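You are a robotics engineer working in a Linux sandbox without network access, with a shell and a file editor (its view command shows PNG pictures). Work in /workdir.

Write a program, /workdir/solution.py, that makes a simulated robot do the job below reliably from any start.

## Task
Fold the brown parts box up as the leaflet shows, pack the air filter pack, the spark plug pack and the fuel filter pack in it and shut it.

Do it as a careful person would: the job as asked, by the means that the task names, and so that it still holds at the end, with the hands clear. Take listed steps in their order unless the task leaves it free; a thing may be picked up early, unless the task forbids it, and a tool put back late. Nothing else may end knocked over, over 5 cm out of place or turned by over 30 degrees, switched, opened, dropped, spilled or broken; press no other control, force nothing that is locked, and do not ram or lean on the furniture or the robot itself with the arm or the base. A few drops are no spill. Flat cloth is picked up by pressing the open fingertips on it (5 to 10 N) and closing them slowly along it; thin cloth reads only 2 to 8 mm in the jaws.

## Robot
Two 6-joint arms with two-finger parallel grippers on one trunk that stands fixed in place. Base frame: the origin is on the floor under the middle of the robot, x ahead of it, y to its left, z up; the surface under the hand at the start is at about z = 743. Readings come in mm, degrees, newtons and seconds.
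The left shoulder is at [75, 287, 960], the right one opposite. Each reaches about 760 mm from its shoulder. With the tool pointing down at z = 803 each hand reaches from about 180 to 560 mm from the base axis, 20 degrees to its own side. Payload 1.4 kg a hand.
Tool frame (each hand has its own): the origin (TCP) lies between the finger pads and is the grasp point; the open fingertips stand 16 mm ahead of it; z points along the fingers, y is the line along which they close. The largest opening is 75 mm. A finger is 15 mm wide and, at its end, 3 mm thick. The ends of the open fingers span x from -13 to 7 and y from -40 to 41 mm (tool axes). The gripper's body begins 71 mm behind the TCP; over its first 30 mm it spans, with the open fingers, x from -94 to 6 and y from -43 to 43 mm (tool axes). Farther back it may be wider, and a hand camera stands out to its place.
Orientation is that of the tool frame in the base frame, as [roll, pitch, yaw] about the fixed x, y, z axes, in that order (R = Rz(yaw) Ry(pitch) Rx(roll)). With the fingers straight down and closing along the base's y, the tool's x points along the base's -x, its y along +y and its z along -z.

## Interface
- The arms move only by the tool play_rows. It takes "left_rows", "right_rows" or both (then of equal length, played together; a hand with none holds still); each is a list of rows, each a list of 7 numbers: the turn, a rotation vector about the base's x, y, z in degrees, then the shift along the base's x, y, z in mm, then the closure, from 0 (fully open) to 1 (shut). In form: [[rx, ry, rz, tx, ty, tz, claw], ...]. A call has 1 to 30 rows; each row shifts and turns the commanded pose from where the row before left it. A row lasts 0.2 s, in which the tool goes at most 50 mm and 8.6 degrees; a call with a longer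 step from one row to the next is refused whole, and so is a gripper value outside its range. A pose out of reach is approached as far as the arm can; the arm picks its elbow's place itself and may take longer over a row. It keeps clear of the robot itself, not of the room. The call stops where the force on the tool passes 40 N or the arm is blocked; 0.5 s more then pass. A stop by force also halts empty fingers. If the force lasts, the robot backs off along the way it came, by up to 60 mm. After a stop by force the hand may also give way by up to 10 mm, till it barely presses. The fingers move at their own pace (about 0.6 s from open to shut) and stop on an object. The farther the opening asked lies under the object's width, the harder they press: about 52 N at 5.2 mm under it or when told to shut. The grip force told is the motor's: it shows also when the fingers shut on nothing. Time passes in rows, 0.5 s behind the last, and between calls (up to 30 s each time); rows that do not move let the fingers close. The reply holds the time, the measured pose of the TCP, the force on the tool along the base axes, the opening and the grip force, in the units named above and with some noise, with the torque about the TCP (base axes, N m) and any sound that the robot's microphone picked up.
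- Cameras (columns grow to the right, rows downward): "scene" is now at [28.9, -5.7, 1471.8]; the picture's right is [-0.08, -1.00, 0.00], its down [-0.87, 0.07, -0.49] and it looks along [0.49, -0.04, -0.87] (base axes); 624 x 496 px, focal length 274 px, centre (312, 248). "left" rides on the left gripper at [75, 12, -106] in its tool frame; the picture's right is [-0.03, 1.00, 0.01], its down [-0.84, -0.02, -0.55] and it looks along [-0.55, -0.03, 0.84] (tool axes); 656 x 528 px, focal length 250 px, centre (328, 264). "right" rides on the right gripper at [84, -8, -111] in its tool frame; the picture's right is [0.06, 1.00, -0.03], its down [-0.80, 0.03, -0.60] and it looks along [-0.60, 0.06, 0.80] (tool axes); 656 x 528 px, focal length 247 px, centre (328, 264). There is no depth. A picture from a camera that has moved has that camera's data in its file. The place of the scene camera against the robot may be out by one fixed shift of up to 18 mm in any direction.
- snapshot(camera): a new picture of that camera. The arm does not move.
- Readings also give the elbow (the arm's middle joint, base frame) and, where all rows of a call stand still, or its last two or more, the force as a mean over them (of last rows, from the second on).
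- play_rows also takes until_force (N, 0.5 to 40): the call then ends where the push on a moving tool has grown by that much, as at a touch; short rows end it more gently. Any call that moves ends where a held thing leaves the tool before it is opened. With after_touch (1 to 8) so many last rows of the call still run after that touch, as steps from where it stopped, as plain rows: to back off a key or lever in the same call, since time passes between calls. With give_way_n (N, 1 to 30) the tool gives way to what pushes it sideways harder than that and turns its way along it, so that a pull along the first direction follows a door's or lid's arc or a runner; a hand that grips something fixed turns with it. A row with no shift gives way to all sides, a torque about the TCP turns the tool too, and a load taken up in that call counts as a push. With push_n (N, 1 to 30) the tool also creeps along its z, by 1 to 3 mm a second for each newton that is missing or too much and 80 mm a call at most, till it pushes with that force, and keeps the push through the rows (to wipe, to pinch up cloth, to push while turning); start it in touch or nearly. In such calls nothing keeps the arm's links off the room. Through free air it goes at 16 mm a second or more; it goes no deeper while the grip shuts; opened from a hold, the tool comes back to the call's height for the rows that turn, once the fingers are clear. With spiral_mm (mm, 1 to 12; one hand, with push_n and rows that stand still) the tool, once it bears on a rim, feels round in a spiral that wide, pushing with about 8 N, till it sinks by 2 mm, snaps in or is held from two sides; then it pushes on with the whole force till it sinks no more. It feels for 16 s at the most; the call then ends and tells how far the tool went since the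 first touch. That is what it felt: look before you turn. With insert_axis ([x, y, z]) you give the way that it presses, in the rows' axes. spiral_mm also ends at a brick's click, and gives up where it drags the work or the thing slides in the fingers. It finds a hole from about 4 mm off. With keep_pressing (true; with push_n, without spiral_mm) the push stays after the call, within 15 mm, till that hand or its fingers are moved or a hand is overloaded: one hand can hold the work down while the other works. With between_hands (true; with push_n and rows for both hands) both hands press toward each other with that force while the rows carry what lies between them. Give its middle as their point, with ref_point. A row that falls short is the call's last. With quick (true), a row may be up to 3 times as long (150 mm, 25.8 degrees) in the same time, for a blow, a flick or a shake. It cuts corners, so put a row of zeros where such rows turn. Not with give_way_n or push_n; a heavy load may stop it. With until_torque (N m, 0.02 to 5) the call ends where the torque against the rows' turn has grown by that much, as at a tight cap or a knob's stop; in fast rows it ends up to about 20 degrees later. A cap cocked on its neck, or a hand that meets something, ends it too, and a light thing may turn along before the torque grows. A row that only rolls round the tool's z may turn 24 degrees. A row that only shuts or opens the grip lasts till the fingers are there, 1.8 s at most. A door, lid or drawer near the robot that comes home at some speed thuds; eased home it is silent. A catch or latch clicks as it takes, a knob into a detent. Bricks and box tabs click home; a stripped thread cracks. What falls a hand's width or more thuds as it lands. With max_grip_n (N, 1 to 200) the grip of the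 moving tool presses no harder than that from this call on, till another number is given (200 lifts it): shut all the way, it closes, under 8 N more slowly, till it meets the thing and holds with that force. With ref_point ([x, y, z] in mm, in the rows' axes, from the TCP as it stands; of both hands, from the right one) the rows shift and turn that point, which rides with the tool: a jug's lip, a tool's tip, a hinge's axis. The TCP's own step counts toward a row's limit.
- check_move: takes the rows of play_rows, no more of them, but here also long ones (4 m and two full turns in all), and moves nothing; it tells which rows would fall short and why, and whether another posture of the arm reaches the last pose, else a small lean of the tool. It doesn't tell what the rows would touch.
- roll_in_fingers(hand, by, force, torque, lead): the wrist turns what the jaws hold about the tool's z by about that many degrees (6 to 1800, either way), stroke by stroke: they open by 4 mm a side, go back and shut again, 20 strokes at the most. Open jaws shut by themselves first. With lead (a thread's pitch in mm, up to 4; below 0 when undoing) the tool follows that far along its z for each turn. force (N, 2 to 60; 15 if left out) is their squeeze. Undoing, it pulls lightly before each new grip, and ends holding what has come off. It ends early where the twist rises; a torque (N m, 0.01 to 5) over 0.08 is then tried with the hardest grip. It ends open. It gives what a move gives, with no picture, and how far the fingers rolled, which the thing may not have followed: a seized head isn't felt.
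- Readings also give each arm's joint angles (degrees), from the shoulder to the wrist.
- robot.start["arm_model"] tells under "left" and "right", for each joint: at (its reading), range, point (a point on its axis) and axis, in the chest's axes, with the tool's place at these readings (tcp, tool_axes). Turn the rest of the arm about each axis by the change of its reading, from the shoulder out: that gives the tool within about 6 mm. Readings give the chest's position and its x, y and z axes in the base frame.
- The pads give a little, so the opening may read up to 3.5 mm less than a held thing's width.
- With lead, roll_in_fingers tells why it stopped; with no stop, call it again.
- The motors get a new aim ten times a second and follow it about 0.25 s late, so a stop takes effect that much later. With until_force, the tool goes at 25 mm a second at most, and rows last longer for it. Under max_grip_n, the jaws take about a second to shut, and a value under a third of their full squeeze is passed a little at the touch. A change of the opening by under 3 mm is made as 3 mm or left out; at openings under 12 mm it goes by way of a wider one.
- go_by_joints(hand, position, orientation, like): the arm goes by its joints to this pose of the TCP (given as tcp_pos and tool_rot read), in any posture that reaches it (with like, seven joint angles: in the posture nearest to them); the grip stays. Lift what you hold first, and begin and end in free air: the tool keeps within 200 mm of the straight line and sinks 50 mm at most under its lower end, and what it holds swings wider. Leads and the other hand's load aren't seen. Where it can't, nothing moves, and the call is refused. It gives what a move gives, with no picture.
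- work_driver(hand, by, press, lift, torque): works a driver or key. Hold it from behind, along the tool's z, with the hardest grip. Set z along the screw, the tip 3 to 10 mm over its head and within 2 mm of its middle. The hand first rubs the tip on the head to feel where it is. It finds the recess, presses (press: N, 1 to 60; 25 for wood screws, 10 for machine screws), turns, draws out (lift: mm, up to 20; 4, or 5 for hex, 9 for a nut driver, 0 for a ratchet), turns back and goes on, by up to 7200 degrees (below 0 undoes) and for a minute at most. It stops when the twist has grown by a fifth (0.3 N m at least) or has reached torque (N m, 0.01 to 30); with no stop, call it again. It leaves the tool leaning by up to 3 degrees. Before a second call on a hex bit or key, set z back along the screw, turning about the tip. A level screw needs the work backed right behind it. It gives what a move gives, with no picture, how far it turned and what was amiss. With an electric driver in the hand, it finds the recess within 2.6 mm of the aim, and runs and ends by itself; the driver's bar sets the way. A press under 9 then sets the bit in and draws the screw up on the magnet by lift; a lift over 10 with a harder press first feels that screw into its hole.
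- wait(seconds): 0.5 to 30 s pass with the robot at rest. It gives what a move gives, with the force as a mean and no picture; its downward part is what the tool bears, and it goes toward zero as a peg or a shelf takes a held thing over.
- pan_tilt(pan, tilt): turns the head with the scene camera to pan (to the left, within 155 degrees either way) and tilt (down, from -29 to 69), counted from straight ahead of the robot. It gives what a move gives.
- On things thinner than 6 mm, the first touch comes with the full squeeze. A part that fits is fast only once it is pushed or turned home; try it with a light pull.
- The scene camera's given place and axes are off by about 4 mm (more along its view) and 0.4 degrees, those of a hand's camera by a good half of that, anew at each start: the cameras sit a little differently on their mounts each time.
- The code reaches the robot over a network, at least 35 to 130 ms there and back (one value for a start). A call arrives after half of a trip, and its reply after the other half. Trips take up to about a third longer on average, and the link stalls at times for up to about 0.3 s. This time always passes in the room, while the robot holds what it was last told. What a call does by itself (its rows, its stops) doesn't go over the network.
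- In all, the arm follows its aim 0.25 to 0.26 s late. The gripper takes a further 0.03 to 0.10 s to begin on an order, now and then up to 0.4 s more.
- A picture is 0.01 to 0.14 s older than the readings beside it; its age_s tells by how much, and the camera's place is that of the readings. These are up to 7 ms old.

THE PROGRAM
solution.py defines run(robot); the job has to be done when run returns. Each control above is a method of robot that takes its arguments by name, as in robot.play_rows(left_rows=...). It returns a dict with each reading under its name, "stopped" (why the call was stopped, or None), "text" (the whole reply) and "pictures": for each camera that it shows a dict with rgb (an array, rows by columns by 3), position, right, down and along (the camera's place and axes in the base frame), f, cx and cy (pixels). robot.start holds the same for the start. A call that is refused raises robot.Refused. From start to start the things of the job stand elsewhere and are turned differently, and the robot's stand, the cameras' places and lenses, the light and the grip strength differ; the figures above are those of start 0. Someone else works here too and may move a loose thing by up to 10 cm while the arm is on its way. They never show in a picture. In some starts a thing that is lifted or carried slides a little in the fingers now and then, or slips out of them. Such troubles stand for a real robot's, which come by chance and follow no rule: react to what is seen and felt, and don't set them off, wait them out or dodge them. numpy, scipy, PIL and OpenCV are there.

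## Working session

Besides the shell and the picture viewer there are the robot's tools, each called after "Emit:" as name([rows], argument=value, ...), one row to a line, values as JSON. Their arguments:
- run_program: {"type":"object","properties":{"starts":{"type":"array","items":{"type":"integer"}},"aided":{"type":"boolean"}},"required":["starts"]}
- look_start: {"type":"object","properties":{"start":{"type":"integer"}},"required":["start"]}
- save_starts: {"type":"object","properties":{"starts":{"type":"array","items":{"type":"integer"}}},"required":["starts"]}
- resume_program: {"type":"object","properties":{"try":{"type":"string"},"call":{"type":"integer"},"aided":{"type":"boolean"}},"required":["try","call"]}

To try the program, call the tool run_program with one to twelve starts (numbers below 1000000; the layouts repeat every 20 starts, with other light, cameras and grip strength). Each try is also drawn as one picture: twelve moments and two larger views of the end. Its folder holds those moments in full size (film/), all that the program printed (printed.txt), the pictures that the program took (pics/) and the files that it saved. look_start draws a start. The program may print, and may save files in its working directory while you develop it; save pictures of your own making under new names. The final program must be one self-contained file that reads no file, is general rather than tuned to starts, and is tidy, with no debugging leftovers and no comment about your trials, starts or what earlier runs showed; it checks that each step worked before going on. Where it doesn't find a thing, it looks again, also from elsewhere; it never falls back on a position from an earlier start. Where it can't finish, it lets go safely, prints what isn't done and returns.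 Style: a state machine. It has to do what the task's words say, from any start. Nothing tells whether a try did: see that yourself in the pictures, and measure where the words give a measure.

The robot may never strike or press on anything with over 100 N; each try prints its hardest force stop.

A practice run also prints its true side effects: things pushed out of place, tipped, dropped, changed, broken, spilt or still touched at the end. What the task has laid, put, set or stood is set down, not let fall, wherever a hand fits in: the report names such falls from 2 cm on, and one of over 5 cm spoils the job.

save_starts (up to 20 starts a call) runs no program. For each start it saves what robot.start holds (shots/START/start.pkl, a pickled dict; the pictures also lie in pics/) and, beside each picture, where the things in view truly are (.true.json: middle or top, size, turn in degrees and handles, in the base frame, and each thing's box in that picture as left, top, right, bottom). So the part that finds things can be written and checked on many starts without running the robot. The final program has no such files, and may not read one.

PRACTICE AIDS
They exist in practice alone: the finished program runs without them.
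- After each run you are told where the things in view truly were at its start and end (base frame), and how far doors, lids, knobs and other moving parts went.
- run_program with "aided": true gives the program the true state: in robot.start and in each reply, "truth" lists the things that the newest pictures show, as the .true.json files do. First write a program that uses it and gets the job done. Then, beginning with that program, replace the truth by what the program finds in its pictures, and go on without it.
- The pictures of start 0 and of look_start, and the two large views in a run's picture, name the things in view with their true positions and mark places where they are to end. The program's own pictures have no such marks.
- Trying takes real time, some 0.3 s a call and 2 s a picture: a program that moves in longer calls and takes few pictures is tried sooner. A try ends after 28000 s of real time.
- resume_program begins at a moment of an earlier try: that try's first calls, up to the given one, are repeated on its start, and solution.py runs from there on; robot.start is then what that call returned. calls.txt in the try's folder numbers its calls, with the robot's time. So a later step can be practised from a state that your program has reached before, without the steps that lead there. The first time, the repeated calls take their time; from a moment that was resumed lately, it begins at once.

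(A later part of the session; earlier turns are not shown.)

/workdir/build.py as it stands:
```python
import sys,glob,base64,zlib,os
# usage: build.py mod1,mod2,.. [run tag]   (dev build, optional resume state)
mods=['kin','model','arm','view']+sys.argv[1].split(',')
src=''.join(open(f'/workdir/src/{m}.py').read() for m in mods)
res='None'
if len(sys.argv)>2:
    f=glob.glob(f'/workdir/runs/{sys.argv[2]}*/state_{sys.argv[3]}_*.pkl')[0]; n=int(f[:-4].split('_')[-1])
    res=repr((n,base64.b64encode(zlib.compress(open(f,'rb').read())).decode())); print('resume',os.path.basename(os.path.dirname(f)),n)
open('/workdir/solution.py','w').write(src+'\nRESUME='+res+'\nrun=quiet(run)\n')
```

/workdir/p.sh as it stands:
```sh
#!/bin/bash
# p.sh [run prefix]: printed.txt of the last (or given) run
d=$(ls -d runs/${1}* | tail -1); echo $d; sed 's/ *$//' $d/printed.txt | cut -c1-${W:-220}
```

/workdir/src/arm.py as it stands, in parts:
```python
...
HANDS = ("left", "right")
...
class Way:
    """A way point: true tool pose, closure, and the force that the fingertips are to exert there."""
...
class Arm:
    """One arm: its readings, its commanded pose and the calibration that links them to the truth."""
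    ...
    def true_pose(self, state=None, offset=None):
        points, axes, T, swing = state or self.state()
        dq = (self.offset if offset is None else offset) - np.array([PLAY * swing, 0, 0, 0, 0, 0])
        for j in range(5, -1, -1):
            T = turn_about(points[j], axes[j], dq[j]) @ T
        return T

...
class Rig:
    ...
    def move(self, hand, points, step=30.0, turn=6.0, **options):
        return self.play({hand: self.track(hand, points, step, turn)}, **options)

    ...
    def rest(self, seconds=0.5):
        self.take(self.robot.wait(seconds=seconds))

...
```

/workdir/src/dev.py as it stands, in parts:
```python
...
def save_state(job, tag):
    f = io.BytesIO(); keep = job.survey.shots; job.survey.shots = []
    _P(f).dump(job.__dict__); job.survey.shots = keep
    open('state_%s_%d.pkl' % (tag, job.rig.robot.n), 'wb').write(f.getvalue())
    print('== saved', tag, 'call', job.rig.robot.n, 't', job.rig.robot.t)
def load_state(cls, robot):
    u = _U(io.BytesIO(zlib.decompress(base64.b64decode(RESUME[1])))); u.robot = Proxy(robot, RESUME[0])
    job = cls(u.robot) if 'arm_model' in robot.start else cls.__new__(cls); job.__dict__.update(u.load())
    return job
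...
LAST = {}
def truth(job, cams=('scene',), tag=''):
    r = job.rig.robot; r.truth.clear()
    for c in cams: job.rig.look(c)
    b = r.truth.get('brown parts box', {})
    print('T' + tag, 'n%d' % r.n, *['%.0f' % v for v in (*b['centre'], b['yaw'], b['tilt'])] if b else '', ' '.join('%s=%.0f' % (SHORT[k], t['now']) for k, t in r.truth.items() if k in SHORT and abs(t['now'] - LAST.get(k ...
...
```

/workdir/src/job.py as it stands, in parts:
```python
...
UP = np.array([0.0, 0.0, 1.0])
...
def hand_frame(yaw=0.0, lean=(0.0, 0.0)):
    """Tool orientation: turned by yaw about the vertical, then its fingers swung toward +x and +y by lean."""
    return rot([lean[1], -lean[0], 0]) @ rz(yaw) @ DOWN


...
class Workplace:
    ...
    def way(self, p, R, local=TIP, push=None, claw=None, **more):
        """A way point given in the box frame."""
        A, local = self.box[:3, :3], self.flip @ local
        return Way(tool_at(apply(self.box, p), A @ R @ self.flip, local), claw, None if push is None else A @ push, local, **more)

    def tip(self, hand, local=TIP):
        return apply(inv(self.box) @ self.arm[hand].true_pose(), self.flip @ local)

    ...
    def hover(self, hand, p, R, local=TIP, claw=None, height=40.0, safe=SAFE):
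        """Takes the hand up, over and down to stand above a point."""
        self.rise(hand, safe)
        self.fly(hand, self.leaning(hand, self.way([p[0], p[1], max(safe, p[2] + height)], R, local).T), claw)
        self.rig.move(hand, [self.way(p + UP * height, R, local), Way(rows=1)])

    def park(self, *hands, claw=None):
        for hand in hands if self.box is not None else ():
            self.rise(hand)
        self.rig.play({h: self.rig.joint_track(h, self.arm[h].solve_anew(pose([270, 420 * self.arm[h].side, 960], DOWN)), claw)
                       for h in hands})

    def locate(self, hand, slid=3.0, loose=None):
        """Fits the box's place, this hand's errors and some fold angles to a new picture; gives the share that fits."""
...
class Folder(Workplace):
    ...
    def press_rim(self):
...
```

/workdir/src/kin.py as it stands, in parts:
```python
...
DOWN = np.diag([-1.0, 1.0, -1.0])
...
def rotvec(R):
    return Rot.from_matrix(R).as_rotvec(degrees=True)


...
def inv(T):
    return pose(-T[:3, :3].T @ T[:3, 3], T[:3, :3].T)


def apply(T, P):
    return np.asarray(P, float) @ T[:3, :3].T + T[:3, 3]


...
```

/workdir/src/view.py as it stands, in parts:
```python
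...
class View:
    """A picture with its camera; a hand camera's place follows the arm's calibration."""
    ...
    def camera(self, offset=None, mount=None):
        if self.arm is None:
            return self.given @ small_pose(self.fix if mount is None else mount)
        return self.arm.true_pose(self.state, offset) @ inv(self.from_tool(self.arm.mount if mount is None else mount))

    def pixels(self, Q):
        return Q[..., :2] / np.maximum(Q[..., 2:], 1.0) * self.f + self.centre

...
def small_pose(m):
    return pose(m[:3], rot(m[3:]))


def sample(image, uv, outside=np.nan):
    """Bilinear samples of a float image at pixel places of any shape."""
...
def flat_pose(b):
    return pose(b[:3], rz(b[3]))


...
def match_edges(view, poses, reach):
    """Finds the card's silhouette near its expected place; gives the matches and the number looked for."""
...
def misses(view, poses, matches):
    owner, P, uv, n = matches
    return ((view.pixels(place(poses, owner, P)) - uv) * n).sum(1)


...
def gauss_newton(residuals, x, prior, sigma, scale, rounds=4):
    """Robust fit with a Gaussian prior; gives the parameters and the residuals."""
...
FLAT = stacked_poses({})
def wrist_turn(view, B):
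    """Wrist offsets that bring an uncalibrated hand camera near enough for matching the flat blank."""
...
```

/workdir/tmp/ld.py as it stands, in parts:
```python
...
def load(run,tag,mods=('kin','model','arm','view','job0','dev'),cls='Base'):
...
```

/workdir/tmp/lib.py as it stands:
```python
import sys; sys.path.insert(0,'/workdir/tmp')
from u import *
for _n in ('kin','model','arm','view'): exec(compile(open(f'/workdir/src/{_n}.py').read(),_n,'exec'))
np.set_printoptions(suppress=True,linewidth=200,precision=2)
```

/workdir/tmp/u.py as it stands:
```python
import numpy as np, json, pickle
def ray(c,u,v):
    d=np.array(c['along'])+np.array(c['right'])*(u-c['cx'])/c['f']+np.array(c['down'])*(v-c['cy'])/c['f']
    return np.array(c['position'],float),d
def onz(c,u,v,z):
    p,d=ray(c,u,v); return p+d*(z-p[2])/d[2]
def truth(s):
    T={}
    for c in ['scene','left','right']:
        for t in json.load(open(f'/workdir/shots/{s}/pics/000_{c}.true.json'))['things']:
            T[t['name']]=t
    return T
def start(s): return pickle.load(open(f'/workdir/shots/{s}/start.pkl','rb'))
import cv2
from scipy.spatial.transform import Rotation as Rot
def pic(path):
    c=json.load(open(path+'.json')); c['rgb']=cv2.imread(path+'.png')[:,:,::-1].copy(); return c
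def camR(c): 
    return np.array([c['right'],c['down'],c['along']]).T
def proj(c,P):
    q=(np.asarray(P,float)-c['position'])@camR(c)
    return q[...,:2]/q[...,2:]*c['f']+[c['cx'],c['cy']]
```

```bash
cd /workdir && cat src/view.py; ls runs/030_start1/pics | grep png | tr '\n' ' '; cat tmp/top.py tmp/ld.py
```

```text
# ---- Pictures ----

class View:
    """A picture with its camera; a hand camera's place follows the arm's calibration."""

    def __init__(self, picture, arm=None):
        self.rgb = np.asarray(picture["rgb"])
        self.log = np.log(self.rgb.astype(np.float32) + 6)
        self.f = float(picture["f"])
        self.centre = np.array([picture["cx"], picture["cy"]], float) - 0.5
        u, _, vt = np.linalg.svd(np.array([picture["right"], picture["down"], picture["along"]], float).T)
        self.given = pose(picture["position"], u @ vt)
        self.arm = arm
        self.name = arm.name if arm else "scene"
        self.fix = np.zeros(6)           # the scene camera's error
        self.gripper = np.zeros(self.rgb.shape[:2], np.uint8)
        if arm:
            self.state = arm.state()
            self.width = arm.width
            self.bracket = inv(arm.as_read) @ self.given
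            for part in gripper_parts(self.width):
                fill(self.gripper, self, apply(self.from_tool(arm.mount), part))
            self.gripper = cv2.dilate(self.gripper, np.ones((9, 9), np.uint8))

    def from_tool(self, mount):
        return inv(self.bracket @ small_pose(mount))

    def camera(self, offset=None, mount=None):
        if self.arm is None:
            return self.given @ small_pose(self.fix if mount is None else mount)
        return self.arm.true_pose(self.state, offset) @ inv(self.from_tool(self.arm.mount if mount is None else mount))

    def pixels(self, Q):
        return Q[..., :2] / np.maximum(Q[..., 2:], 1.0) * self.f + self.centre

    def project(self, P):
        return self.pixels(apply(inv(self.camera()), P))

    def on_plane(self, uv, z):
        C = self.camera()
        uv = np.asarray(uv, float)
        d = np.concatenate([(uv - self.centre) / self.f, np.ones(uv.shape[:-1] + (1,))], -1) @ C[:3, :3].T
        return C[:3, 3] + d * (z - C[2, 3]) / d[..., 2:]


def small_pose(m):
    return pose(m[:3], rot(m[3:]))


def sample(image, uv, outside=np.nan):
    """Bilinear samples of a float image at pixel places of any shape."""
    flat = np.clip(uv.reshape(-1, 2), -9, 9999).astype(np.float32)
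    pad = (-len(flat)) % 512
    grid = np.vstack([flat, np.zeros((pad, 2), np.float32)]).reshape(-1, 512, 2)
    out = cv2.remap(image, grid, None, cv2.INTER_LINEAR, borderMode=cv2.BORDER_CONSTANT, borderValue=(outside,) * 4)
    return out.reshape((-1,) + image.shape[2:])[:len(flat)].reshape(uv.shape[:-1] + image.shape[2:])


def in_polygon(polygon, P):
    """Which of the points P[..., 2] lie in the polygon."""
    inside = np.zeros(P.shape[:-1], bool)
    for (x0, y0), (x1, y1) in zip(polygon, polygon[1:] + polygon[:1]):
        if y0 != y1:
            inside ^= ((y0 > P[..., 1]) != (y1 > P[..., 1])) & (P[..., 0] < x0 + (x1 - x0) * (P[..., 1] - y0) / (y1 - y0))
    return inside


def edge_samples(step=5.0):
    """Points along all panels' edges in the flat blank, with outward normals and panel numbers."""
    points, normals, owners = [], [], []
    for k, (_, _, _, polygon) in enumerate(PANELS.values()):
        corners = np.array(polygon, float)
        sense = np.sign(cv2.contourArea(corners.astype(np.float32), True))
        for a, b in zip(corners, np.roll(corners, -1, 0)):
            length = np.linalg.norm(b - a)
            d = (b - a) / length
            for t in np.arange(4, length - 3, step):
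                points.append([*(a + d * t), 0])
                normals.append([d[1] * sense, -d[0] * sense, 0])
                owners.append(k)
    return np.array(points), np.array(normals), np.array(owners)


EDGE, EDGE_NORMAL, EDGE_OWNER = edge_samples()
_free = ~np.any([in_polygon(p[3], (EDGE + EDGE_NORMAL * 6)[:, :2]) for p in PANELS.values()], 0)
OUTLINE, OUTWARD = EDGE[_free], EDGE_NORMAL[_free]
BENCH_OVER_CARD = np.array([0.15, 0.4, 0.45], np.float32)     # the bench is lighter than the card, most so in blue


def flat_pose(b):
    return pose(b[:3], rz(b[3]))


def find_blank(view, z):
    """Searches a picture for the flat blank: [x, y, z, yaw] and the share of its outline that shows."""
    cell = 3.0
    xs, ys = np.arange(-100, 1000, cell), np.arange(-750, 750, cell)
    grid = np.stack([*np.meshgrid(xs, ys, indexing="ij"), np.full((len(xs), len(ys)), z)], -1)
    top = sample(cv2.GaussianBlur(view.log, (0, 0), 0.7), view.project(grid))
    light = cv2.GaussianBlur(top @ BENCH_OVER_CARD, (0, 0), 1.0)
    gx, gy = np.gradient(light)
    warm = cv2.erode((top[..., 0] - top[..., 2] > 0.12).astype(np.uint8), np.ones((5, 5), np.uint8))
    size = np.maximum(np.hypot(gx, gy), 0.03)
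    gx, gy = np.nan_to_num(gx / size * warm), np.nan_to_num(gy / size * warm)
    best = (0, None)
    P, N = OUTLINE[::2], OUTWARD[::2]
    i0, i1, j0, j1 = 100, 250, 130, 370
    for yaw in np.arange(-180, 180, 2.0):
        shifts = np.round(P @ rz(yaw).T / cell).astype(int)
        score = np.zeros((i1 - i0, j1 - j0), np.float32)
        for (di, dj, _), n in zip(shifts, N @ rz(yaw).T):
            a = max(0, -(i0 + di))
            window = (slice(i0 + di + a, i1 + di), slice(j0 + dj, j1 + dj))
            part = np.maximum(gx[window] * n[0] + gy[window] * n[1], 0) ** 2
            score[a:a + len(part)] += part
        i, j = np.unravel_index(score.argmax(), score.shape)
        if score[i, j] > best[0]:
            best = (score[i, j], np.array([xs[i0 + i], ys[j0 + j], z, yaw]))
    return best[1], best[0] / len(P)


def place(poses, owner, P):
    """Flat-blank points carried by their panels."""
    return np.einsum("nij,nj->ni", poses[owner, :3, :3], P) + poses[owner, :3, 3]


def fill(mask, view, corners):
    """Paints a convex body, given by its corners in camera coordinates."""
    near, far = corners[corners[:, 2] < 15], corners[corners[:, 2] >= 15]
    if len(far):
        cuts = [a + (b - a) * (15 - a[2]) / (b[2] - a[2]) for a in near for b in far]
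        uv = view.pixels(np.vstack([far, *cuts]))
        cv2.fillConvexPoly(mask, cv2.convexHull(np.round(np.clip(uv, -3e4, 3e4) * 4).astype(np.int32)), 1, shift=2)


def card_mask(view, poses):
    """Where the panels, posed in camera coordinates, cover the picture."""
    mask = np.zeros(view.rgb.shape[:2], np.uint8)
    for T, (_, _, _, polygon) in zip(poses, PANELS.values()):
        fill(mask, view, apply(T, [(x, y, z) for x, y in polygon for z in (-THICK / 2, THICK / 2)]))
    return mask


def silhouette(view, poses):
    """The edge points that stand against the background: panel numbers, blank points, pixels and normals."""
    Q = place(poses, EDGE_OWNER, EDGE)
    uv = view.pixels(Q)
    along = view.pixels(place(poses, EDGE_OWNER, EDGE + np.cross(EDGE_NORMAL, [0, 0, 1]))) - uv
    stretch = np.linalg.norm(along, axis=1)
    n = along[:, ::-1] * [1, -1] / np.maximum(stretch, 1e-9)[:, None]
    n *= np.sign(((view.pixels(place(poses, EDGE_OWNER, EDGE + EDGE_NORMAL)) - uv) * n).sum(1, keepdims=True))
    P = EDGE.copy()
    P[:, 2] = THICK / 2 * np.sign(((view.pixels(place(poses, EDGE_OWNER, EDGE + [0, 0, 1])) - uv) * n).sum(1))
    uv = view.pixels(place(poses, EDGE_OWNER, P))
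    covered = (card_mask(view, poses) | view.gripper).astype(np.float32)
    ok = (Q[:, 2] > 40) & (stretch > 0.1) & (sample(view.gripper.astype(np.float32), uv, 1.0) == 0)
    for d in (2.5, 6.0):
        ok &= sample(covered, uv + n * d, 1.0) < 0.3
    return EDGE_OWNER[ok], P[ok], uv[ok], n[ok]


def match_edges(view, poses, reach):
    """Finds the card's silhouette near its expected place; gives the matches and the number looked for."""
    owner, P, uv, n = silhouette(view, poses)
    if len(P) == 0:
        return (owner, P, uv, n), 0
    along = n[:, ::-1] * [1, -1]
    s = np.arange(-reach - 2, reach + 2.01, 0.5)
    line = uv[:, None] + n[:, None] * s[None, :, None]
    image = cv2.GaussianBlur(view.log, (0, 0), 0.6 if reach < 8 else 1.2)
    colour = sum(sample(image, line + k * along[:, None]) for k in (-1.5, 0, 1.5)) / 3
    light = colour @ BENCH_OVER_CARD
    warm = colour[..., 0] - colour[..., 2]
    step = np.nan_to_num(light[:, 4:] - light[:, :-4]) * (warm[:, :-4] > 0.25)
    i = np.clip(np.argmax(step * (1 - 0.3 * np.abs(s[2:-2]) / reach), 1), 1, step.shape[1] - 2)
    k = np.arange(len(i))
    a, b, c = step[k, i - 1], step[k, i], step[k, i + 1]
    shift = s[2:-2][i] + 0.5 * np.clip(0.5 * (a - c) / np.minimum(a - 2 * b + c, -1e-6), -1, 1)
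    ok = (b > 0.07) & (a > 0) & (c > 0)
    return (owner[ok], P[ok], (uv + n * shift[:, None])[ok], n[ok]), len(P)


def misses(view, poses, matches):
    owner, P, uv, n = matches
    return ((view.pixels(place(poses, owner, P)) - uv) * n).sum(1)


FINGER = np.array([[7, 0, 17], [7, 4, 17], [-2, 0, 17], [-2, 4, 17], [8, 0, -72], [8, 26, -72], [-60, 0, -72], [-60, 26, -72]], float)


def gripper_parts(width):
    """Corner points of the convex pieces of a hand, in its tool frame."""
    body = np.array([[x, y, z] for x in (-94, 8) for y in (-50, 50) for z in (-68, -101)], float)
    wrist = np.array([[x, y, z] for x in (-76, -12) for y in (-32, 32) for z in (-101, -215)], float)
    return [(FINGER + [0, width / 2, 0]) * [1, s, 1] for s in (-1, 1)] + [body, wrist]


def find_fingertips(view):
    """Tool points and pixels of those fingertips that stand out against their background."""
    T = view.from_tool(view.arm.mount)
    red = view.rgb[..., 0].astype(np.float32)
    out = []
    for s in (-1, 1) if view.width > 20 else (0,):
        point = np.array([5.1, s * (view.width / 2 + 1.8), 16.0])
        u, v = view.pixels(apply(T, point)).astype(int)
        window = red[v - 16:v + 22, u - 16:u + 17]
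        light, dark = np.median(window[:5]), np.percentile(window[-6:], 12)
        if light < 1.6 * dark or window[:5].min() < 0.7 * light:
            continue
        fine = cv2.resize(window, None, fx=4, fy=4, interpolation=cv2.INTER_CUBIC) < (light + dark) / 2
        labels = cv2.connectedComponents(fine.astype(np.uint8))[1]
        rows, cols = np.nonzero(labels == np.bincount(labels[-8:][labels[-8:] > 0]).argmax())
        top = rows.min()
        if top > 20:
            out.append((point, np.array([(cols[rows < top + 8].mean() + 0.5) / 4 + u - 16.5, top / 4 + v - 16.5])))
    return out


def gauss_newton(residuals, x, prior, sigma, scale, rounds=4):
    """Robust fit with a Gaussian prior; gives the parameters and the residuals."""
    x = x.copy()
    for k in range(rounds):
        e = residuals(x)
        if k % 2 == 0:
            J = np.array([(residuals(x + d) - e) / 0.02 for d in np.eye(len(x)) * 0.02]).T
        w = 1 / (1 + (e / scale) ** 2) / 1.8 ** 2
        H = J.T @ (J * w[:, None]) + np.diag(1 / sigma ** 2)
        x -= np.linalg.solve(H, J.T @ (w * e) + (x - prior) / sigma ** 2)
    return x, residuals(x)


OFFSET_SIGMA = np.array([0.7, 0.7, 0.9, 2.5, 2.5, 2.5])       # joint offsets of a start
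WANDER_SIGMA = np.array([0.1, 0.1, 0.1, 0.25, 0.25, 0.25])    # and their change with posture
MOUNT_SIGMA = np.array([1.8, 1.8, 2.5, 0.25, 0.25, 0.25])
SCENE_SIGMA = np.array([8, 8, 9, 0.4, 0.4, 0.4])
FLAT = stacked_poses({})


def wrist_turn(view, B):
    """Wrist offsets that bring an uncalibrated hand camera near enough for matching the flat blank."""
    light = cv2.GaussianBlur(view.log @ BENCH_OVER_CARD, (0, 0), 2.5)
    gv, gu = np.gradient(light)
    warm = cv2.erode((view.log[..., 0] - view.log[..., 2] > 0.1).astype(np.uint8), np.ones((9, 9), np.uint8))
    slope = (np.dstack([gu, gv]) * (warm / np.maximum(np.hypot(gu, gv), 0.015))[..., None]).astype(np.float32)
    P, N = apply(B, OUTLINE[::2]), OUTWARD[::2] @ B[:3, :3].T

    def score(offset):
        T = inv(view.camera(offset))
        uv = view.pixels(apply(T, P))
        n = view.pixels(apply(T, P + N)) - uv
        n /= np.maximum(np.linalg.norm(n, axis=1, keepdims=True), 1e-9)
        return (np.maximum((sample(slope, uv, 0.0) * n).sum(1), 0) ** 3).sum()

    steps = np.arange(-7, 7.1, 1.0)
    turns = np.stack(np.meshgrid(steps, steps, steps[::2]), -1).reshape(-1, 3)
    return max((view.arm.offset + np.r_[0, 0, 0, turn] for turn in turns), key=score)


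def lock_on(view, T, reaches):
    """Matches the flat blank to one picture, with its pose T before the camera left free."""
    x = np.zeros(6)
    sigma = np.array([15, 15, 15, 4, 4, 4.0])
    for reach in reaches:
        view.matches, sought = match_edges(view, small_pose(x) @ T @ FLAT, reach)
        x, e = gauss_newton(lambda x: misses(view, small_pose(x) @ T @ FLAT, view.matches), x, 0, sigma, max(0.6, reach / 5))
    return (np.abs(e) < 1.2).sum() / max(sought, 40)


class Survey:
    """Fits the flat blank's place and all cameras' errors to pictures taken of it."""

    def __init__(self, arms, place, scene):
        self.arms, self.place, self.scene = arms, np.array(place, float), scene
        self.shots = []

    def add(self, view):
        """Takes the picture in if the blank's outline is found in it."""
        view.fix = self.scene
        B = flat_pose(self.place)
        first = view.arm and not any(v.name == view.name for v in self.shots)
        share = lock_on(view, inv(view.camera(wrist_turn(view, B) if first else None)) @ B, (20, 14, 8, 4, 3) if view.arm else (5, 3, 3))
        if share > 0.5:
            view.tips = find_fingertips(view) if view.arm else []
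            view.wander = np.zeros(6)
            self.shots.append(view)
            self.fit()
        return share

    def fit(self):
        arms = list(self.arms.values())
        x = np.r_[np.ravel([[a.base_offset, a.mount] for a in arms]), self.scene, self.place, np.ravel([v.wander for v in self.shots])]
        prior = np.zeros(len(x))
        prior[30:34] = self.place
        sigma = np.r_[np.tile(np.r_[OFFSET_SIGMA, MOUNT_SIGMA], 2), SCENE_SIGMA, 30, 30, 15, 8, np.tile(WANDER_SIGMA, len(self.shots))]
        memo = {}

        def errors(x, i, view):
            k = 12 * HANDS.index(view.name) if view.arm else 18
            offset, mount = x[k:k + 6] + x[34 + 6 * i:40 + 6 * i], x[k + 6:k + 12]
            key = (i, np.r_[offset, mount, x[30:34]].tobytes())
            if key not in memo:
                tips = [view.pixels(apply(view.from_tool(mount), p)) - at for p, at in view.tips] * 12
                memo[key] = np.concatenate([misses(view, inv(view.camera(offset, mount)) @ flat_pose(x[30:34]) @ FLAT, view.matches), *tips])
            return memo[key]

        for scale in (6.0, 2.0, 0.6):
            x, _ = gauss_newton(lambda x: np.concatenate([errors(x, i, v) for i, v in enumerate(self.shots)]), x, prior, sigma, scale, 2)
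        for k, a in enumerate(arms):
            a.base_offset, a.mount = x[12 * k:12 * k + 6], x[12 * k + 6:12 * k + 12]
            a.offset = a.base_offset.copy()
        self.scene, self.place = x[24:30], x[30:34]
        for i, view in enumerate(self.shots):
            view.wander = x[34 + 6 * i:40 + 6 * i]
189_left.png 198_left.png 211_left.png 214_left.png 217_left.png 232_left.png 236_left.png 246_right.png 264_right.png 267_right.png 270_right.png 288_right.png 292_right.png 296_scene.png 299_right.png 304_right.png 310_right.png 315_scene.png 321_right.png 338_right.png 339_scene.png 350_right.png 351_scene.png 353_right.png 355_right.png 357_right.png 359_right.png 361_right.png 367_scene.png from lib import *
ims=[]
for s in range(20):
    st=start(s); v=View(st['pictures']['scene']); z=truth(s)['brown parts box']['centre'][2]
    c=3.6; xs=np.arange(850,50,-c); ys=np.arange(650,-650,-c)
    G=np.stack([*np.meshgrid(xs,ys,indexing='ij'),np.full((len(xs),len(ys)),z)],-1)
    m=sample(v.rgb[...,::-1].astype(np.float32),v.project(G),0.0); m=np.clip(m*200/np.percentile(m,95),0,255).astype(np.uint8)
    px=lambda x,y:(int((650-y)/c),int((850-x)/c))
    for x in (200,300,400,500,600,700):
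        for y in (-400,-200,0,200,400): cv2.circle(m,px(x,y),1,(255,0,255),-1)
    cv2.putText(m,str(s),(3,14),0,.5,(0,255,255),2); ims.append(m)
cv2.imwrite('/workdir/tmp/a.png',np.vstack([np.hstack(ims[i:i+4]) for i in range(0,20,4)]))
import sys,glob,pickle,io,numpy as np,cv2,types
sys.path.insert(0,'/workdir/tmp')
def load(run,tag,mods=('kin','model','arm','view','job0','dev'),cls='Base'):
    import base64,zlib
    g={'__name__':'sol'}
    for m in mods: exec(compile(open(f'/workdir/src/{m}.py').read(),m,'exec'),g)
    f=glob.glob(f'/workdir/runs/{run}*/state_{tag}_*.pkl')[0]
    g['RESUME']=(0,base64.b64encode(zlib.compress(open(f,'rb').read())))
    r=types.SimpleNamespace(start={},Refused=Exception)
    return g,g['load_state'](g[cls],r)
```

```bash
cd /workdir && python3 - <<'E'
import cv2,numpy as np
fs=['runs/030_start1/pics/299_right.png','runs/030_start1/pics/321_right.png','runs/033_start1/pics/389_left.png','runs/033_start1/pics/373_right.png']
ims=[]
for f in fs:
    m=cv2.imread(f)[::-1,::-1].copy(); m=cv2.convertScaleAbs(m,alpha=min(2,235/np.percentile(m,97))); ims.append(m)
cv2.imwrite('tmp/a.png',np.vstack([np.hstack(ims[:2]),np.hstack(ims[2:])]))
E
```

```text
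(no output)
```

View /workdir/tmp/a.png

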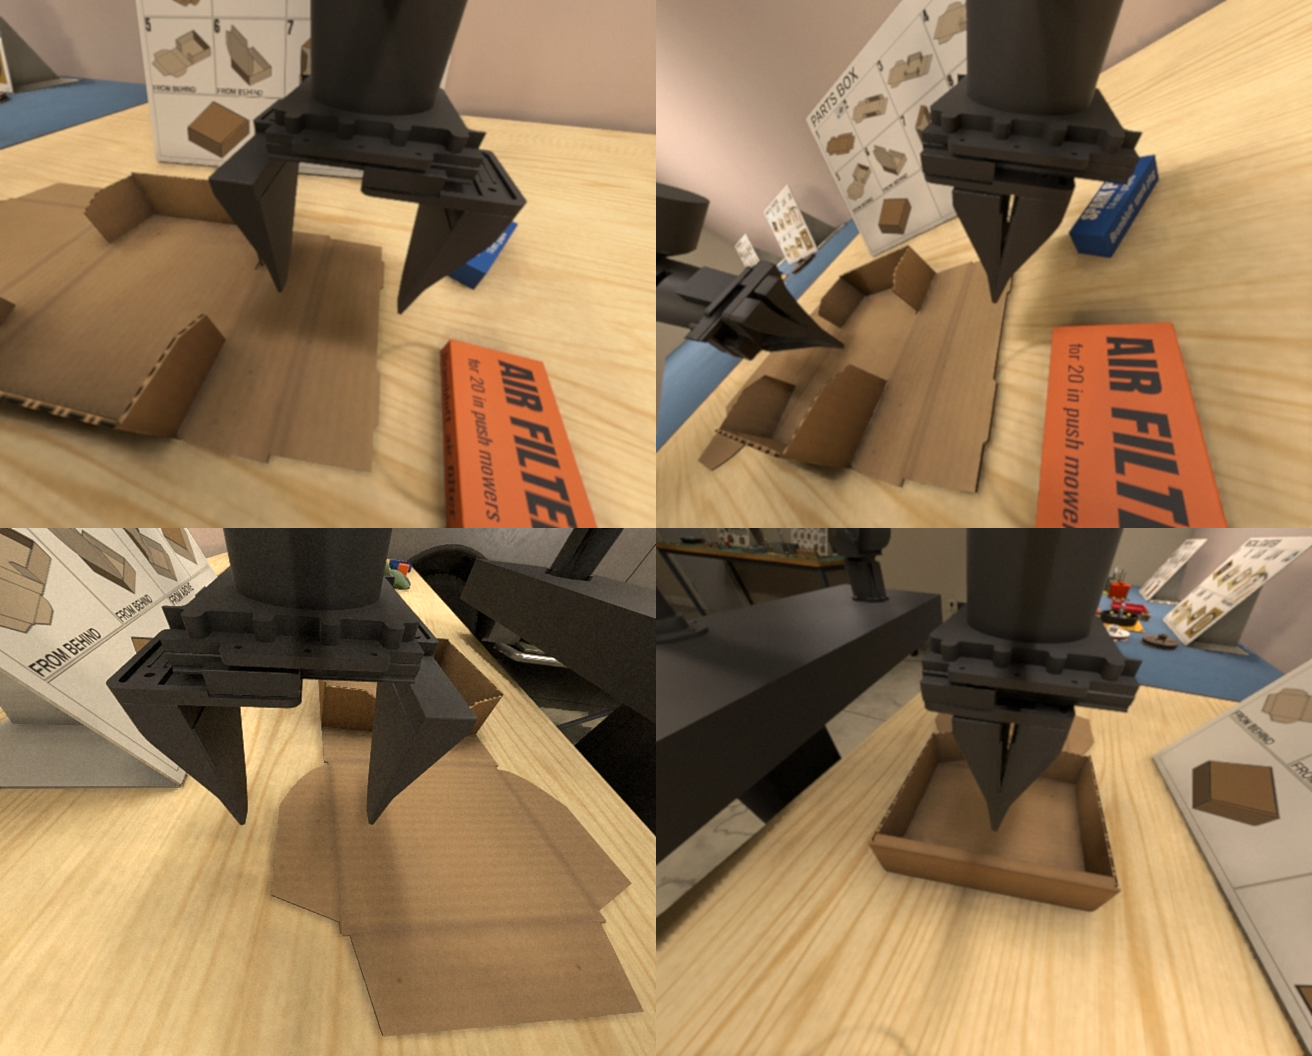

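```bash
cd /workdir && for r in runs/0{2,3}*; do echo -n "$r:$(ls $r/pics 2>/dev/null| grep -c png) "; done; echo; W=260 ./p.sh 031; W=260 ./p.sh 033 | head -24; python3 - <<'E'
import json
t=json.load(open('/workdir/shots/1/pics/000_scene.true.json'))
for x in (t if isinstance(t,list) else t['things']):
    if any(k in x['name'] for k in('inner','wall top','front wall','left front ear')) or x['name']=='brown parts box': print(x)
E
```

```text
runs/020_start1:0 runs/021_start1:0 runs/022_start1:0 runs/023_start1:0 runs/024_start1:0 runs/025_start7:0 runs/026_start1:0 runs/027_start1:20 runs/028_start1:22 runs/029_start1:14 runs/030_start1:29 runs/031_start1:7 runs/032_start1:33 runs/033_start1:39 
runs/031_start1
   locate right 0.65 219 [-0.1 -0.5 -0.3] [1.4 0.1 0.5] [-10.4]
   crank 7/111/1.0 13/110/1.0 18/109/1.1 24/109/1.2 28/108/1.3 32/107/1.5 37/106/1.8 43/106/2.0 50/103/2.0 57/102/1.8 65/101/1.6 72/101/1.3 80/100/1.2 88/101/0.9
T n296 384 -88 734 0 0 inner=9 rim=19 bear+=83 front=76 bear-=66 side+=90 fear+=89 fear-=88 side-=88
   crank 7/43/0.9 20/42/0.6 29/42/0.6 35/41/1.2 43/41/2.2 55/41/2.9 66/40/3.1 80/40/3.3 95/40/3.3 103/40/3.0
   # 308 stopped in row 1 (right hand): the held thing left the tool; the commanded pose is now the measured one
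   # 309 stopped in row 2 (right hand): the held thing left the tool; the commanded pose is now the measured one
   pinch 20.4 [ -0.  -71.3  11.6]
T n312 385 -88 734 1 0 inner=81 front=89 rim=84 fear+=90 fear-=90 bear+=83 bear-=66 side+=90 side-=90
   pinch 8.9 [  0.5 -76.2  12.1]
T n314 385 -88 734 1 0 front=90 inner=109 rim=71 fear+=90 fear-=90 bear+=83 bear-=66 side+=90 side-=90
T n321 385 -88 734 1 0 fear-=90 rim=70 front=90 inner=109 side-=90 bear-=66
== saved front call 321 t 453.7

runs/033_start1
   locate right 0.94 177 [-0.  -0.7  0.2] [0.1 0.8 0.6] []
   press 5 [ 1.9 -0.1  2.3]
T n327 385 -88 734 1 0 rim=70 inner=108 front=90 side+=90 side-=90 bear+=83 bear-=66
   press 10 [1.1 1.2 1.9]
T n329 385 -88 734 1 0
   press 18 [0.9 1.2 1.1]
T n331 385 -88 734 1 0
   press 28 [-0.6  0.5 -2. ]
T n333 385 -88 734 1 0
T n337 385 -88 734 1 0
== saved click call 337 t 471.2
   # 338 left hand out of reach, approached as far as the arm can: row 12 (row 12: the arm can't take that pose from this posture; short by 25.0 mm and 5.0 degrees)
   locate left 0.8 164 [-1.7  2.6  0.3] [ 2.1 -1.7  3.8] []
   pry 67.7 62.9 30.0 39.0 [-1.9 -1.7 -4.9]
T n345 386 -88 734 1 0 wing+=36
   pry 64.0 54.4 50.0 32.0 [-1.4 -2.9 -6.2]
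T n350 386 -88 734 1 0 wing+=63
   locate left 0.81 109 [-0.2 -3.9 -0.1] [1.3 0.3 0.6] []
   pry 69.9 64.4 30.0 45.0 [-2.8  2.7 -3. ]
T n361 385 -88 734 1 0 wing-=30 wing+=30 inner=106
   pry 64.8 55.1 46.0 41.0 [-6.8  4.6 -3.3]
T n366 385 -88 734 1 0 wing-=58
   locate left 0.8 133 [-1.   1.1 -0.3] [ 1.8 -3.2  2. ] []
{'name': 'brown parts box', 'centre': [324.0, -103.0, 734.0], 'size': [193.0, 163.0, 3.0], 'yaw': 2.0, 'tilt': 0, 'foot_top_z': [732.0, 735.0], 'box': [326, 219, 395, 292]}
{'name': 'brown parts box inner wall', 'centre': [328.0, -270.0, 734.0], 'handles': [[329.0, -288.0, 734.0]], 'moves': 'turns', 'axis': [-1.0, -0.03, 0.0], 'pivot': [328.0, -244.0, 734.0], 'now': -0.0, 'shut_open': [90.0, 0.0], 'box': [411, 220, 442, 290]}
{'name': 'brown parts box wall top', 'centre': [327.0, -241.0, 734.0], 'moves': 'turns', 'axis': [-1.0, -0.03, 0.0], 'pivot': [327.0, -237.0, 734.0], 'now': -0.0, 'shut_open': [90.0, 0.0], 'box': [409, 220, 421, 290]}
{'name': 'brown parts box front wall', 'centre': [327.0, -211.0, 734.0], 'moves': 'turns', 'axis': [-1.0, -0.03, 0.0], 'pivot': [326.0, -184.0, 734.0], 'now': -0.0, 'shut_open': [90.0, 0.0], 'box': [388, 219, 418, 292]}
{'name': 'brown parts box left front ear', 'centre': [204.0, -213.0, 734.0], 'handles': [[215.0, -236.0, 734.0]], 'moves': 'turns', 'axis': [-1.0, -0.03, 0.0], 'pivot': [202.0, -184.0, 734.0], 'now': -0.0, 'shut_open': [90.0, 0.0], 'box': [394, 292, 422, 307]}
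```

```bash
cd /workdir && ls runs/027_start1/pics/*.png runs/028_start1/pics/*.png| sed 's/.*\///' | tr '\n' ' '; cat tmp/lib.py | head -20; cat > tmp/avg.py <<'E'
from lib import *
c=0.4; xs=np.arange(110,-110,-c); ys=np.arange(-50,-210,-c)
G=np.stack([*np.meshgrid(xs,ys,indexing='ij'),np.full((len(xs),len(ys)),1.4)],-1)
acc=0;w=0
for s in range(20):
    st=start(s); t=truth(s)['brown parts box']
    tt=truth(s); lid=np.array(tt['brown parts box lid']['centre'])-t['centre']; yaw=np.degrees(np.arctan2(lid[1],lid[0]))-90
    B=flat_pose([*t['centre'],yaw])
    for h in HANDS:
        a=Arm(h,st); v=View(st['pictures'][h],a)
        T=inv(v.camera(wrist_turn(v,B)))@B
        x=np.zeros(6); sigma=np.array([15,15,15,4,4,4.0])
        for reach in (20,14,8,4,3):
            m,n=match_edges(v,small_pose(x)@T@FLAT,reach)
            x,e=gauss_newton(lambda x:misses(v,small_pose(x)@T@FLAT,m),x,0,sigma,max(.6,reach/5))
        sh=(abs(e)<1.2).sum()/max(n,40)
        if sh<.75: continue
        uv=v.pixels(apply(small_pose(x)@T,G)); im=sample(v.log,uv)[...,0]; ok=(sample(v.gripper.astype(np.float32),uv,1.)==0)&np.isfinite(im)
        inner=ok&(abs(G[...,0])<80)&(G[...,1]>-180)
        if inner.sum()<3000: continue
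        im=im-np.median(im[inner]); ok&=im>-.8
        acc=acc+np.where(ok,im,0); w=w+ok
m=np.clip(128+acc/np.maximum(w,1)*450,0,255).astype(np.uint8); m=cv2.cvtColor(m,cv2.COLOR_GRAY2BGR)
for y in range(-60,-210,-10):
    u=int((-50-y)/c); cv2.line(m,(u,0),(u,8 if y%50 else 20),(0,0,255))
for x in range(-100,101,10):
    u=int((110-x)/c); cv2.line(m,(0,u),(8 if x%50 else 20,u),(0,0,255))
cv2.imwrite('/workdir/tmp/a.png',m); print(w.max())
E
cd tmp && python3 avg.py
```

```text
104_scene.png 113_right.png 128_right.png 133_right.png 143_left.png 158_left.png 163_left.png 172_right.png 176_right.png 178_right.png 182_right.png 186_right.png 188_right.png 199_left.png 203_left.png 205_left.png 209_left.png 212_left.png 215_left.png 220_scene.png 165_left.png 174_right.png 176_right.png 178_right.png 181_right.png 183_right.png 187_right.png 189_right.png 192_right.png 194_right.png 196_right.png 207_left.png 210_left.png 212_left.png 214_left.png 216_left.png 220_left.png 222_left.png 225_left.png 227_left.png 229_left.png 234_scene.png import sys; sys.path.insert(0,'/workdir/tmp')
from u import *
for _n in ('kin','model','arm','view'): exec(compile(open(f'/workdir/src/{_n}.py').read(),_n,'exec'))
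np.set_printoptions(suppress=True,linewidth=200,precision=2)
40
```

View /workdir/tmp/a.png

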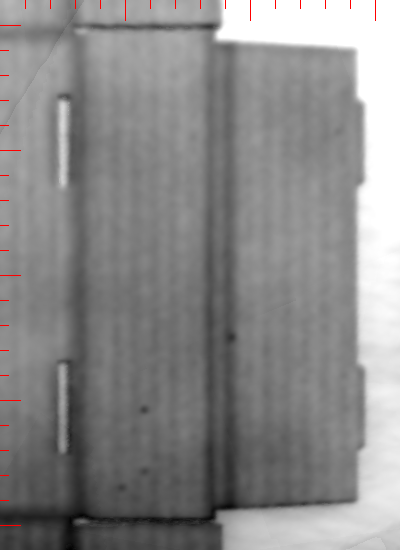

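```bash
cd /workdir
cat > src/exp2.py <<'E'

def run(robot):
    job=load_state(Folder,robot); job.rig.carrying=False
    hand=job.fore; rig=job.rig; arm=job.arm[hand]
    p=np.array([0,-77,9.]); R=hand_frame()
    job.hover(hand,p,R,claw=0.4,height=70); job.locate(hand)
    rig.move(hand,[job.way(p,R,step=15)])
    LAST.clear()
    for lean in (0,-4,-8,-12):
        rig.move(hand,[job.way(p,hand_frame(0,(0,lean)),claw=1.0,rows=2),Way(rows=4)],max_grip_n=200)
        print('lean',lean,arm.width,job.tip(hand),rotvec(job.box[:3,:3].T@arm.true_pose()[:3,:3]@DOWN.T)); [LAST.pop(k,0) for k in ('inner wall','wall top','front wall')]; truth(job,(hand,))
    rig.move(hand,[job.way(p,R,rows=3),job.way(p,R,claw=0.6,rows=3)]); truth(job,(hand,))
    job.press_rim(); job.park(hand); truth(job); save_state(job,'click')
    rig.rest(30); rig.rest(30); truth(job)
E
python3 build.py job,dev,exp2 031 front
```

```text
resume 031_start1 321
```

Emit:
resume_program(try="031_start1", call=321, aided=true)

```text
start 1: the program ran to its end; ended at 549 s after 34 calls; force stops 0; side effects: none; picture: runs/034_start1/film.png
truly, at the start (base frame, mm): brown parts box middle [324.0, -103.0, 734.0], turned 2.0 degrees; air filter pack middle [324.0, -352.0, 743.0], turned 176.0 degrees; brown parts box inside top [324.0, -101.0, 735.0], turned 2.0 degrees; spark plug pack middle [484.0, -377.0, 745.0], turned -32.0 degrees; fuel filter pack middle [420.0, 356.0, 744.0], turned -130.0 degrees; brown parts box inner wall middle [328.0, -270.0, 734.0], turned to -0.0 degrees (shut 90.0, open 0.0); brown parts box wall top middle [327.0, -241.0, 734.0], turned to -0.0 degrees (shut 90.0, open 0.0); brown parts box lid middle [318.0, 109.0, 734.0], turned to 0.0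 degrees (shut 90.0, open 0.0); brown parts box front wall middle [327.0, -211.0, 734.0], turned to -0.0 degrees (shut 90.0, open 0.0); brown parts box back wall middle [321.0, 6.0, 734.0], turned to -0.0 degrees (shut 90.0, open 0.0); brown parts box left lid wing middle [205.0, 109.0, 734.0], turned to 0.0 degrees (shut 90.0, open 0.0); brown parts box left back ear middle [198.0, 2.0, 734.0], turned to 0.0 degrees (shut 90.0, open 0.0); brown parts box right front ear middle [450.0, -207.0, 734.0], turned to -0.0 degrees (shut 90.0, open 0.0); brown parts box lid flap middle [315.0, 207.0, 734.0], turned to 0.0 degrees (shut 90.0, open 0.0); brown parts box left front ear middle [204.0, -213.0, 734.0], turned to -0.0 degrees (shut 90.0, open 0.0); brown parts box right lid wing middle [430.0, 115.0, 734.0], turned to 0.0 degrees (shut 90.0, open 0.0)
truly, at the end (base frame, mm): brown parts box middle [386.0, -82.0, 734.0], turned 1.0 degrees; air filter pack middle [324.0, -352.0, 743.0], turned 176.0 degrees; brown parts box inside top [386.0, -80.0, 735.0], turned 1.0 degrees; spark plug pack middle [484.0, -377.0, 745.0], turned -32.0 degrees; fuel filter pack middle [420.0, 356.0, 744.0], turned -130.0 degrees; brown parts box lid flap middle [381.0, 228.0, 734.0], turned to 0.0 degrees (shut 90.0, open 0.0); brown parts box wall top middle [387.0, -160.0, 788.0], turned to 69.9 degrees (shut 90.0, open 0.0); brown parts box front wall middle [388.0, -164.0, 761.0], turned to 89.8 degrees (shut 90.0, open 0.0); brown parts box inner wall middle [387.0, -156.0, 763.0], turned to 108.1 degrees (shut 90.0, open 0.0); brown parts box lid middle [382.0, 129.0, 734.0], turned to 0.0 degrees (shut 90.0, open 0.0); brown parts box left lid wing middle [270.0, 131.0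, 734.0], turned to 0.0 degrees (shut 90.0, open 0.0); brown parts box right lid wing middle [495.0, 135.0, 734.0], turned to 0.0 degrees (shut 90.0, open 0.0); brown parts box left side middle [290.0, -84.0, 761.0], turned to 90.0 degrees (shut 90.0, open 0.0); brown parts box left back ear middle [315.0, 7.0, 760.0], turned to 65.4 degrees (shut 90.0, open 0.0); brown parts box back wall middle [384.0, 26.0, 734.0], turned to -0.0 degrees (shut 90.0, open 0.0); brown parts box right back ear middle [452.0, 1.0, 760.0], turned to 83.1 degrees (shut 90.0, open 0.0)
truly, parts that move: brown parts box inner wall turns from 90 (shut) to 0 (open) degrees: -0 at the start, -0 to 110 on the way, 108.1 at the end; brown parts box wall top turns from 90 (shut) to 0 (open) degrees: -0 at the start, -0 to 73.6 on the way, 69.9 at the end; brown parts box lid turns from 90 (shut) to 0 (open) degrees: 0 at the start, 0 to 0 on the way, 0 at the end; brown parts box front wall turns from 90 (shut) to 0 (open) degrees: -0 at the start, -0 to 90.4 on the way, 89.8 at the end; brown parts box back wall turns from 90 (shut) to 0 (open) degrees: -0 at the start, -0 to 5 on the way, -0 at the end; brown parts box left lid wing turns from 90 (shut) to 0 (open) degrees: 0 at the start, 0 to 0 on the way, 0 at the end; brown parts box left back ear turns from 90 (shut) to 0 (open) degrees: 0 at the start, 0 to 65.5 on the way, 65.4 at the end; brown parts box right front ear turns from 90 (shut) to 0 (open) degrees: -0 at the start, -0 to -0 on the way, -0 at the end
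```

```bash
cd /workdir && ./p.sh
```

```text
runs/034_start1
   locate right 0.77 159 [ 0.9 -1.3  0.3] [0.1 0.3 1.1] []
lean 0 8.1 [  1.2 -77.5   9.6] [-0.2 -0.3 -0.1]
T n327 385 -87 734 1 0 front=90 inner=110 rim=70 fear-=90 side+=90 side-=90 bear+=83 bear-=65
lean -4 8.5 [  1.5 -75.4  13.5] [-2.6 -0.5  0.1]
T n329 385 -86 736 1 2 front=90 inner=109 rim=71
lean -8 8.5 [  3.5 -71.8  18. ] [-5.3 -0.4  0.2]
T n331 387 -82 738 1 3 front=90 inner=108 rim=72 back=3
lean -12 8.9 [  5.3 -69.5  22.6] [-8.5 -0.5  0.3]
T n333 388 -80 741 1 5 front=90 inner=107 rim=74
T n335 386 -82 734 1 0 inner=109 rim=70 back=-0
   locate right 0.94 173 [0.4 4.3 0.2] [-0.1 -1.6  0.9] []
   press 5 [ 2.  -0.5  2.5]
T n342 386 -82 734 1 0
   press 10 [ 1.8 -0.5  2. ]
T n344 386 -82 734 1 0
   press 18 [ 1.2 -0.7  1.3]
T n346 386 -82 734 1 0
   press 28 [-2.  -1.7 -1.9]
T n348 386 -82 734 1 0
T n352 386 -82 734 1 0
== saved click call 352 t 487.4
T n355 386 -82 734 1 0
```

```bash
cd /workdir && cat > src/exp2.py <<'E'

def run(robot):
    job=load_state(Folder,robot); job.rig.carrying=False
    hand=job.fore; rig=job.rig; arm=job.arm[hand]
    p=np.array([0,-77,14.]); R=hand_frame()
    job.hover(hand,p,R,claw=0.4,height=70); job.locate(hand)
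    rig.move(hand,[job.way(p,R,step=15)])
    LAST.clear()
    def rep(tag):
        print(tag,arm.width,job.tip(hand),rotvec(job.box[:3,:3].T@arm.true_pose()[:3,:3]@DOWN.T)); [LAST.pop(k,0) for k in ('inner wall','wall top','front wall')]; truth(job,(hand,))
    for lean,down,g in ((0,0,200),(0,20,200),(-6,20,200),(-12,20,200),(-12,20,25),(-12,25,10)):
        rig.move(hand,[job.way(p,hand_frame(0,(0,lean)),claw=1.0,push=-UP*down,rows=2),job.way(p,hand_frame(0,(0,lean)),push=-UP*down,rows=4)],max_grip_n=g)
        rep((lean,down,g))
    rig.move(hand,[job.way(p,hand_frame(0,(0,lean)),claw=0.5,rows=3)],max_grip_n=200); rep('open')
    rig.move(hand,[job.way(p,R,rows=3)])
    job.press_rim(); job.park(hand); truth(job); save_state(job,'click')
    rig.rest(30); rig.rest(30); truth(job)
E
python3 build.py job,dev,exp2 031 front
```

```text
resume 031_start1 321
```

Emit:
resume_program(try="031_start1", call=321, aided=true)

```text
start 1: the program ran to its end; ended at 555 s after 39 calls; force stops 0; side effects: none; picture: runs/035_start1/film.png
truly, at the start (base frame, mm): brown parts box middle [324.0, -103.0, 734.0], turned 2.0 degrees; air filter pack middle [324.0, -352.0, 743.0], turned 176.0 degrees; brown parts box inside top [324.0, -101.0, 735.0], turned 2.0 degrees; spark plug pack middle [484.0, -377.0, 745.0], turned -32.0 degrees; fuel filter pack middle [420.0, 356.0, 744.0], turned -130.0 degrees; brown parts box inner wall middle [328.0, -270.0, 734.0], turned to -0.0 degrees (shut 90.0, open 0.0); brown parts box wall top middle [327.0, -241.0, 734.0], turned to -0.0 degrees (shut 90.0, open 0.0); brown parts box lid middle [318.0, 109.0, 734.0], turned to 0.0 degrees (shut 90.0, open 0.0); brown parts box front wall middle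 [327.0, -211.0, 734.0], turned to -0.0 degrees (shut 90.0, open 0.0); brown parts box back wall middle [321.0, 6.0, 734.0], turned to -0.0 degrees (shut 90.0, open 0.0); brown parts box left lid wing middle [205.0, 109.0, 734.0], turned to 0.0 degrees (shut 90.0, open 0.0); brown parts box left back ear middle [198.0, 2.0, 734.0], turned to 0.0 degrees (shut 90.0, open 0.0); brown parts box right front ear middle [450.0, -207.0, 734.0], turned to -0.0 degrees (shut 90.0, open 0.0); brown parts box lid flap middle [315.0, 207.0, 734.0], turned to 0.0 degrees (shut 90.0, open 0.0); brown parts box left front ear middle [204.0, -213.0, 734.0], turned to -0.0 degrees (shut 90.0, open 0.0); brown parts box right lid wing middle [430.0, 115.0, 734.0], turned to 0.0 degrees (shut 90.0, open 0.0)
truly, at the end (base frame, mm): brown parts box middle [389.0, -75.0, 734.0], turned 0.0 degrees; air filter pack middle [324.0, -352.0, 743.0], turned 176.0 degrees; brown parts box inside top [389.0, -74.0, 735.0], turned 0.0 degrees; spark plug pack middle [484.0, -377.0, 745.0], turned -32.0 degrees; fuel filter pack middle [420.0, 356.0, 744.0], turned -130.0 degrees; brown parts box lid flap middle [389.0, 234.0, 734.0], turned to 0.0 degrees (shut 90.0, open 0.0); brown parts box wall top middle [389.0, -154.0, 787.0], turned to 89.3 degrees (shut 90.0, open 0.0); brown parts box front wall middle [389.0, -157.0, 761.0], turned to 89.5 degrees (shut 90.0, open 0.0); brown parts box inner wall middle [389.0, -150.0, 761.0], turned to 90.0 degrees (shut 90.0, open 0.0); brown parts box lid middle [389.0, 136.0, 734.0], turned to 0.0 degrees (shut 90.0, open 0.0); brown parts box left lid wing middle [276.0, 139.0, 734.0], turned to 0.0 degrees (shut 90.0, open 0.0); brown parts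 box right lid wing middle [501.0, 139.0, 734.0], turned to 0.0 degrees (shut 90.0, open 0.0); brown parts box left side middle [292.0, -75.0, 761.0], turned to 89.2 degrees (shut 90.0, open 0.0); brown parts box left back ear middle [319.0, 15.0, 761.0], turned to 65.3 degrees (shut 90.0, open 0.0); brown parts box back wall middle [389.0, 33.0, 734.0], turned to -0.0 degrees (shut 90.0, open 0.0); brown parts box right back ear middle [457.0, 6.0, 761.0], turned to 83.0 degrees (shut 90.0, open 0.0)
truly, parts that move: brown parts box inner wall turns from 90 (shut) to 0 (open) degrees: -0 at the start, -0 to 108.6 on the way, 90 at the end; brown parts box wall top turns from 90 (shut) to 0 (open) degrees: -0 at the start, -0 to 89.3 on the way, 89.3 at the end; brown parts box lid turns from 90 (shut) to 0 (open) degrees: 0 at the start, 0 to 0.1 on the way, 0 at the end; brown parts box front wall turns from 90 (shut) to 0 (open) degrees: -0 at the start, -0 to 90.5 on the way, 89.5 at the end; brown parts box back wall turns from 90 (shut) to 0 (open) degrees: -0 at the start, -0.1 to -0 on the way, -0 at the end; brown parts box left lid wing turns from 90 (shut) to 0 (open) degrees: 0 at the start, 0 to 0 on the way, 0 at the end; brown parts box left back ear turns from 90 (shut) to 0 (open) degrees: 0 at the start, 0 to 65.5 on the way, 65.3 at the end; brown parts box right front ear turns from 90 (shut) to 0 (open) degrees: -0 at the start, -0 to -0 on the way, -0 at the end
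```

```bash
cd /workdir && ./p.sh
```

```text
runs/035_start1
   locate right 0.79 154 [ 0.8 -1.2  0.3] [0.1 0.2 1. ] []
(0, 0, 200) 8.5 [  0.3 -77.1  13.8] [-0.4 -0.4  0.1]
T n327 385 -87 734 1 0 front=90 inner=108 rim=73 fear-=90 side+=89 side-=89 bear+=83 bear-=65
(0, 20, 200) 8.5 [ -0.1 -77.6  11.7] [-0.6 -0.4  0.1]
T n329 385 -87 734 1 0 front=90 inner=108 rim=73
(-6, 20, 200) 9.2 [ -0.1 -77.   11.7] [-3.8  0.4 -0.5]
T n331 385 -87 734 1 0 inner=104 front=90 rim=76
(-12, 20, 200) 9.6 [  5.  -62.6  11.5] [-5.   0.5 -0.7]
T n333 390 -72 734 1 0 inner=103 front=90 rim=78
   # 334 heard: click, click
(-12, 20, 25) 10.4 [  5.1 -63.1  11.4] [-6.1  0.5 -0.7]
T n335 390 -72 734 1 0 inner=101 front=90 rim=80
(-12, 25, 10) 12.2 [  5.1 -63.7   2.7] [-7.4  0.1 -0.8]
T n337 391 -72 734 1 0 front=90 inner=101 rim=80
open 37.7 [  0.1 -78.8  10. ] [-11.9   0.4  -0.1]
T n339 389 -75 734 0 0 front=90 inner=99 rim=80
   locate right 0.93 168 [ 1.2  7.5 -0.7] [-1.3 -3.8  0.1] []
   press 5 [ 1.5 -1.   0.7]
T n347 389 -75 734 0 0
   press 10 [ 1.3 -1.   0.2]
T n349 389 -75 734 0 0
   press 18 [ 0.5 -0.6 -1. ]
T n351 389 -75 734 0 0 rim=86 inner=93
   press 28 [-0.7 -1.5 -4.1]
T n353 389 -75 734 0 0 rim=89 inner=90
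T n357 389 -75 734 0 0
== saved click call 357 t 493.2
T n360 389 -75 734 0 0
```

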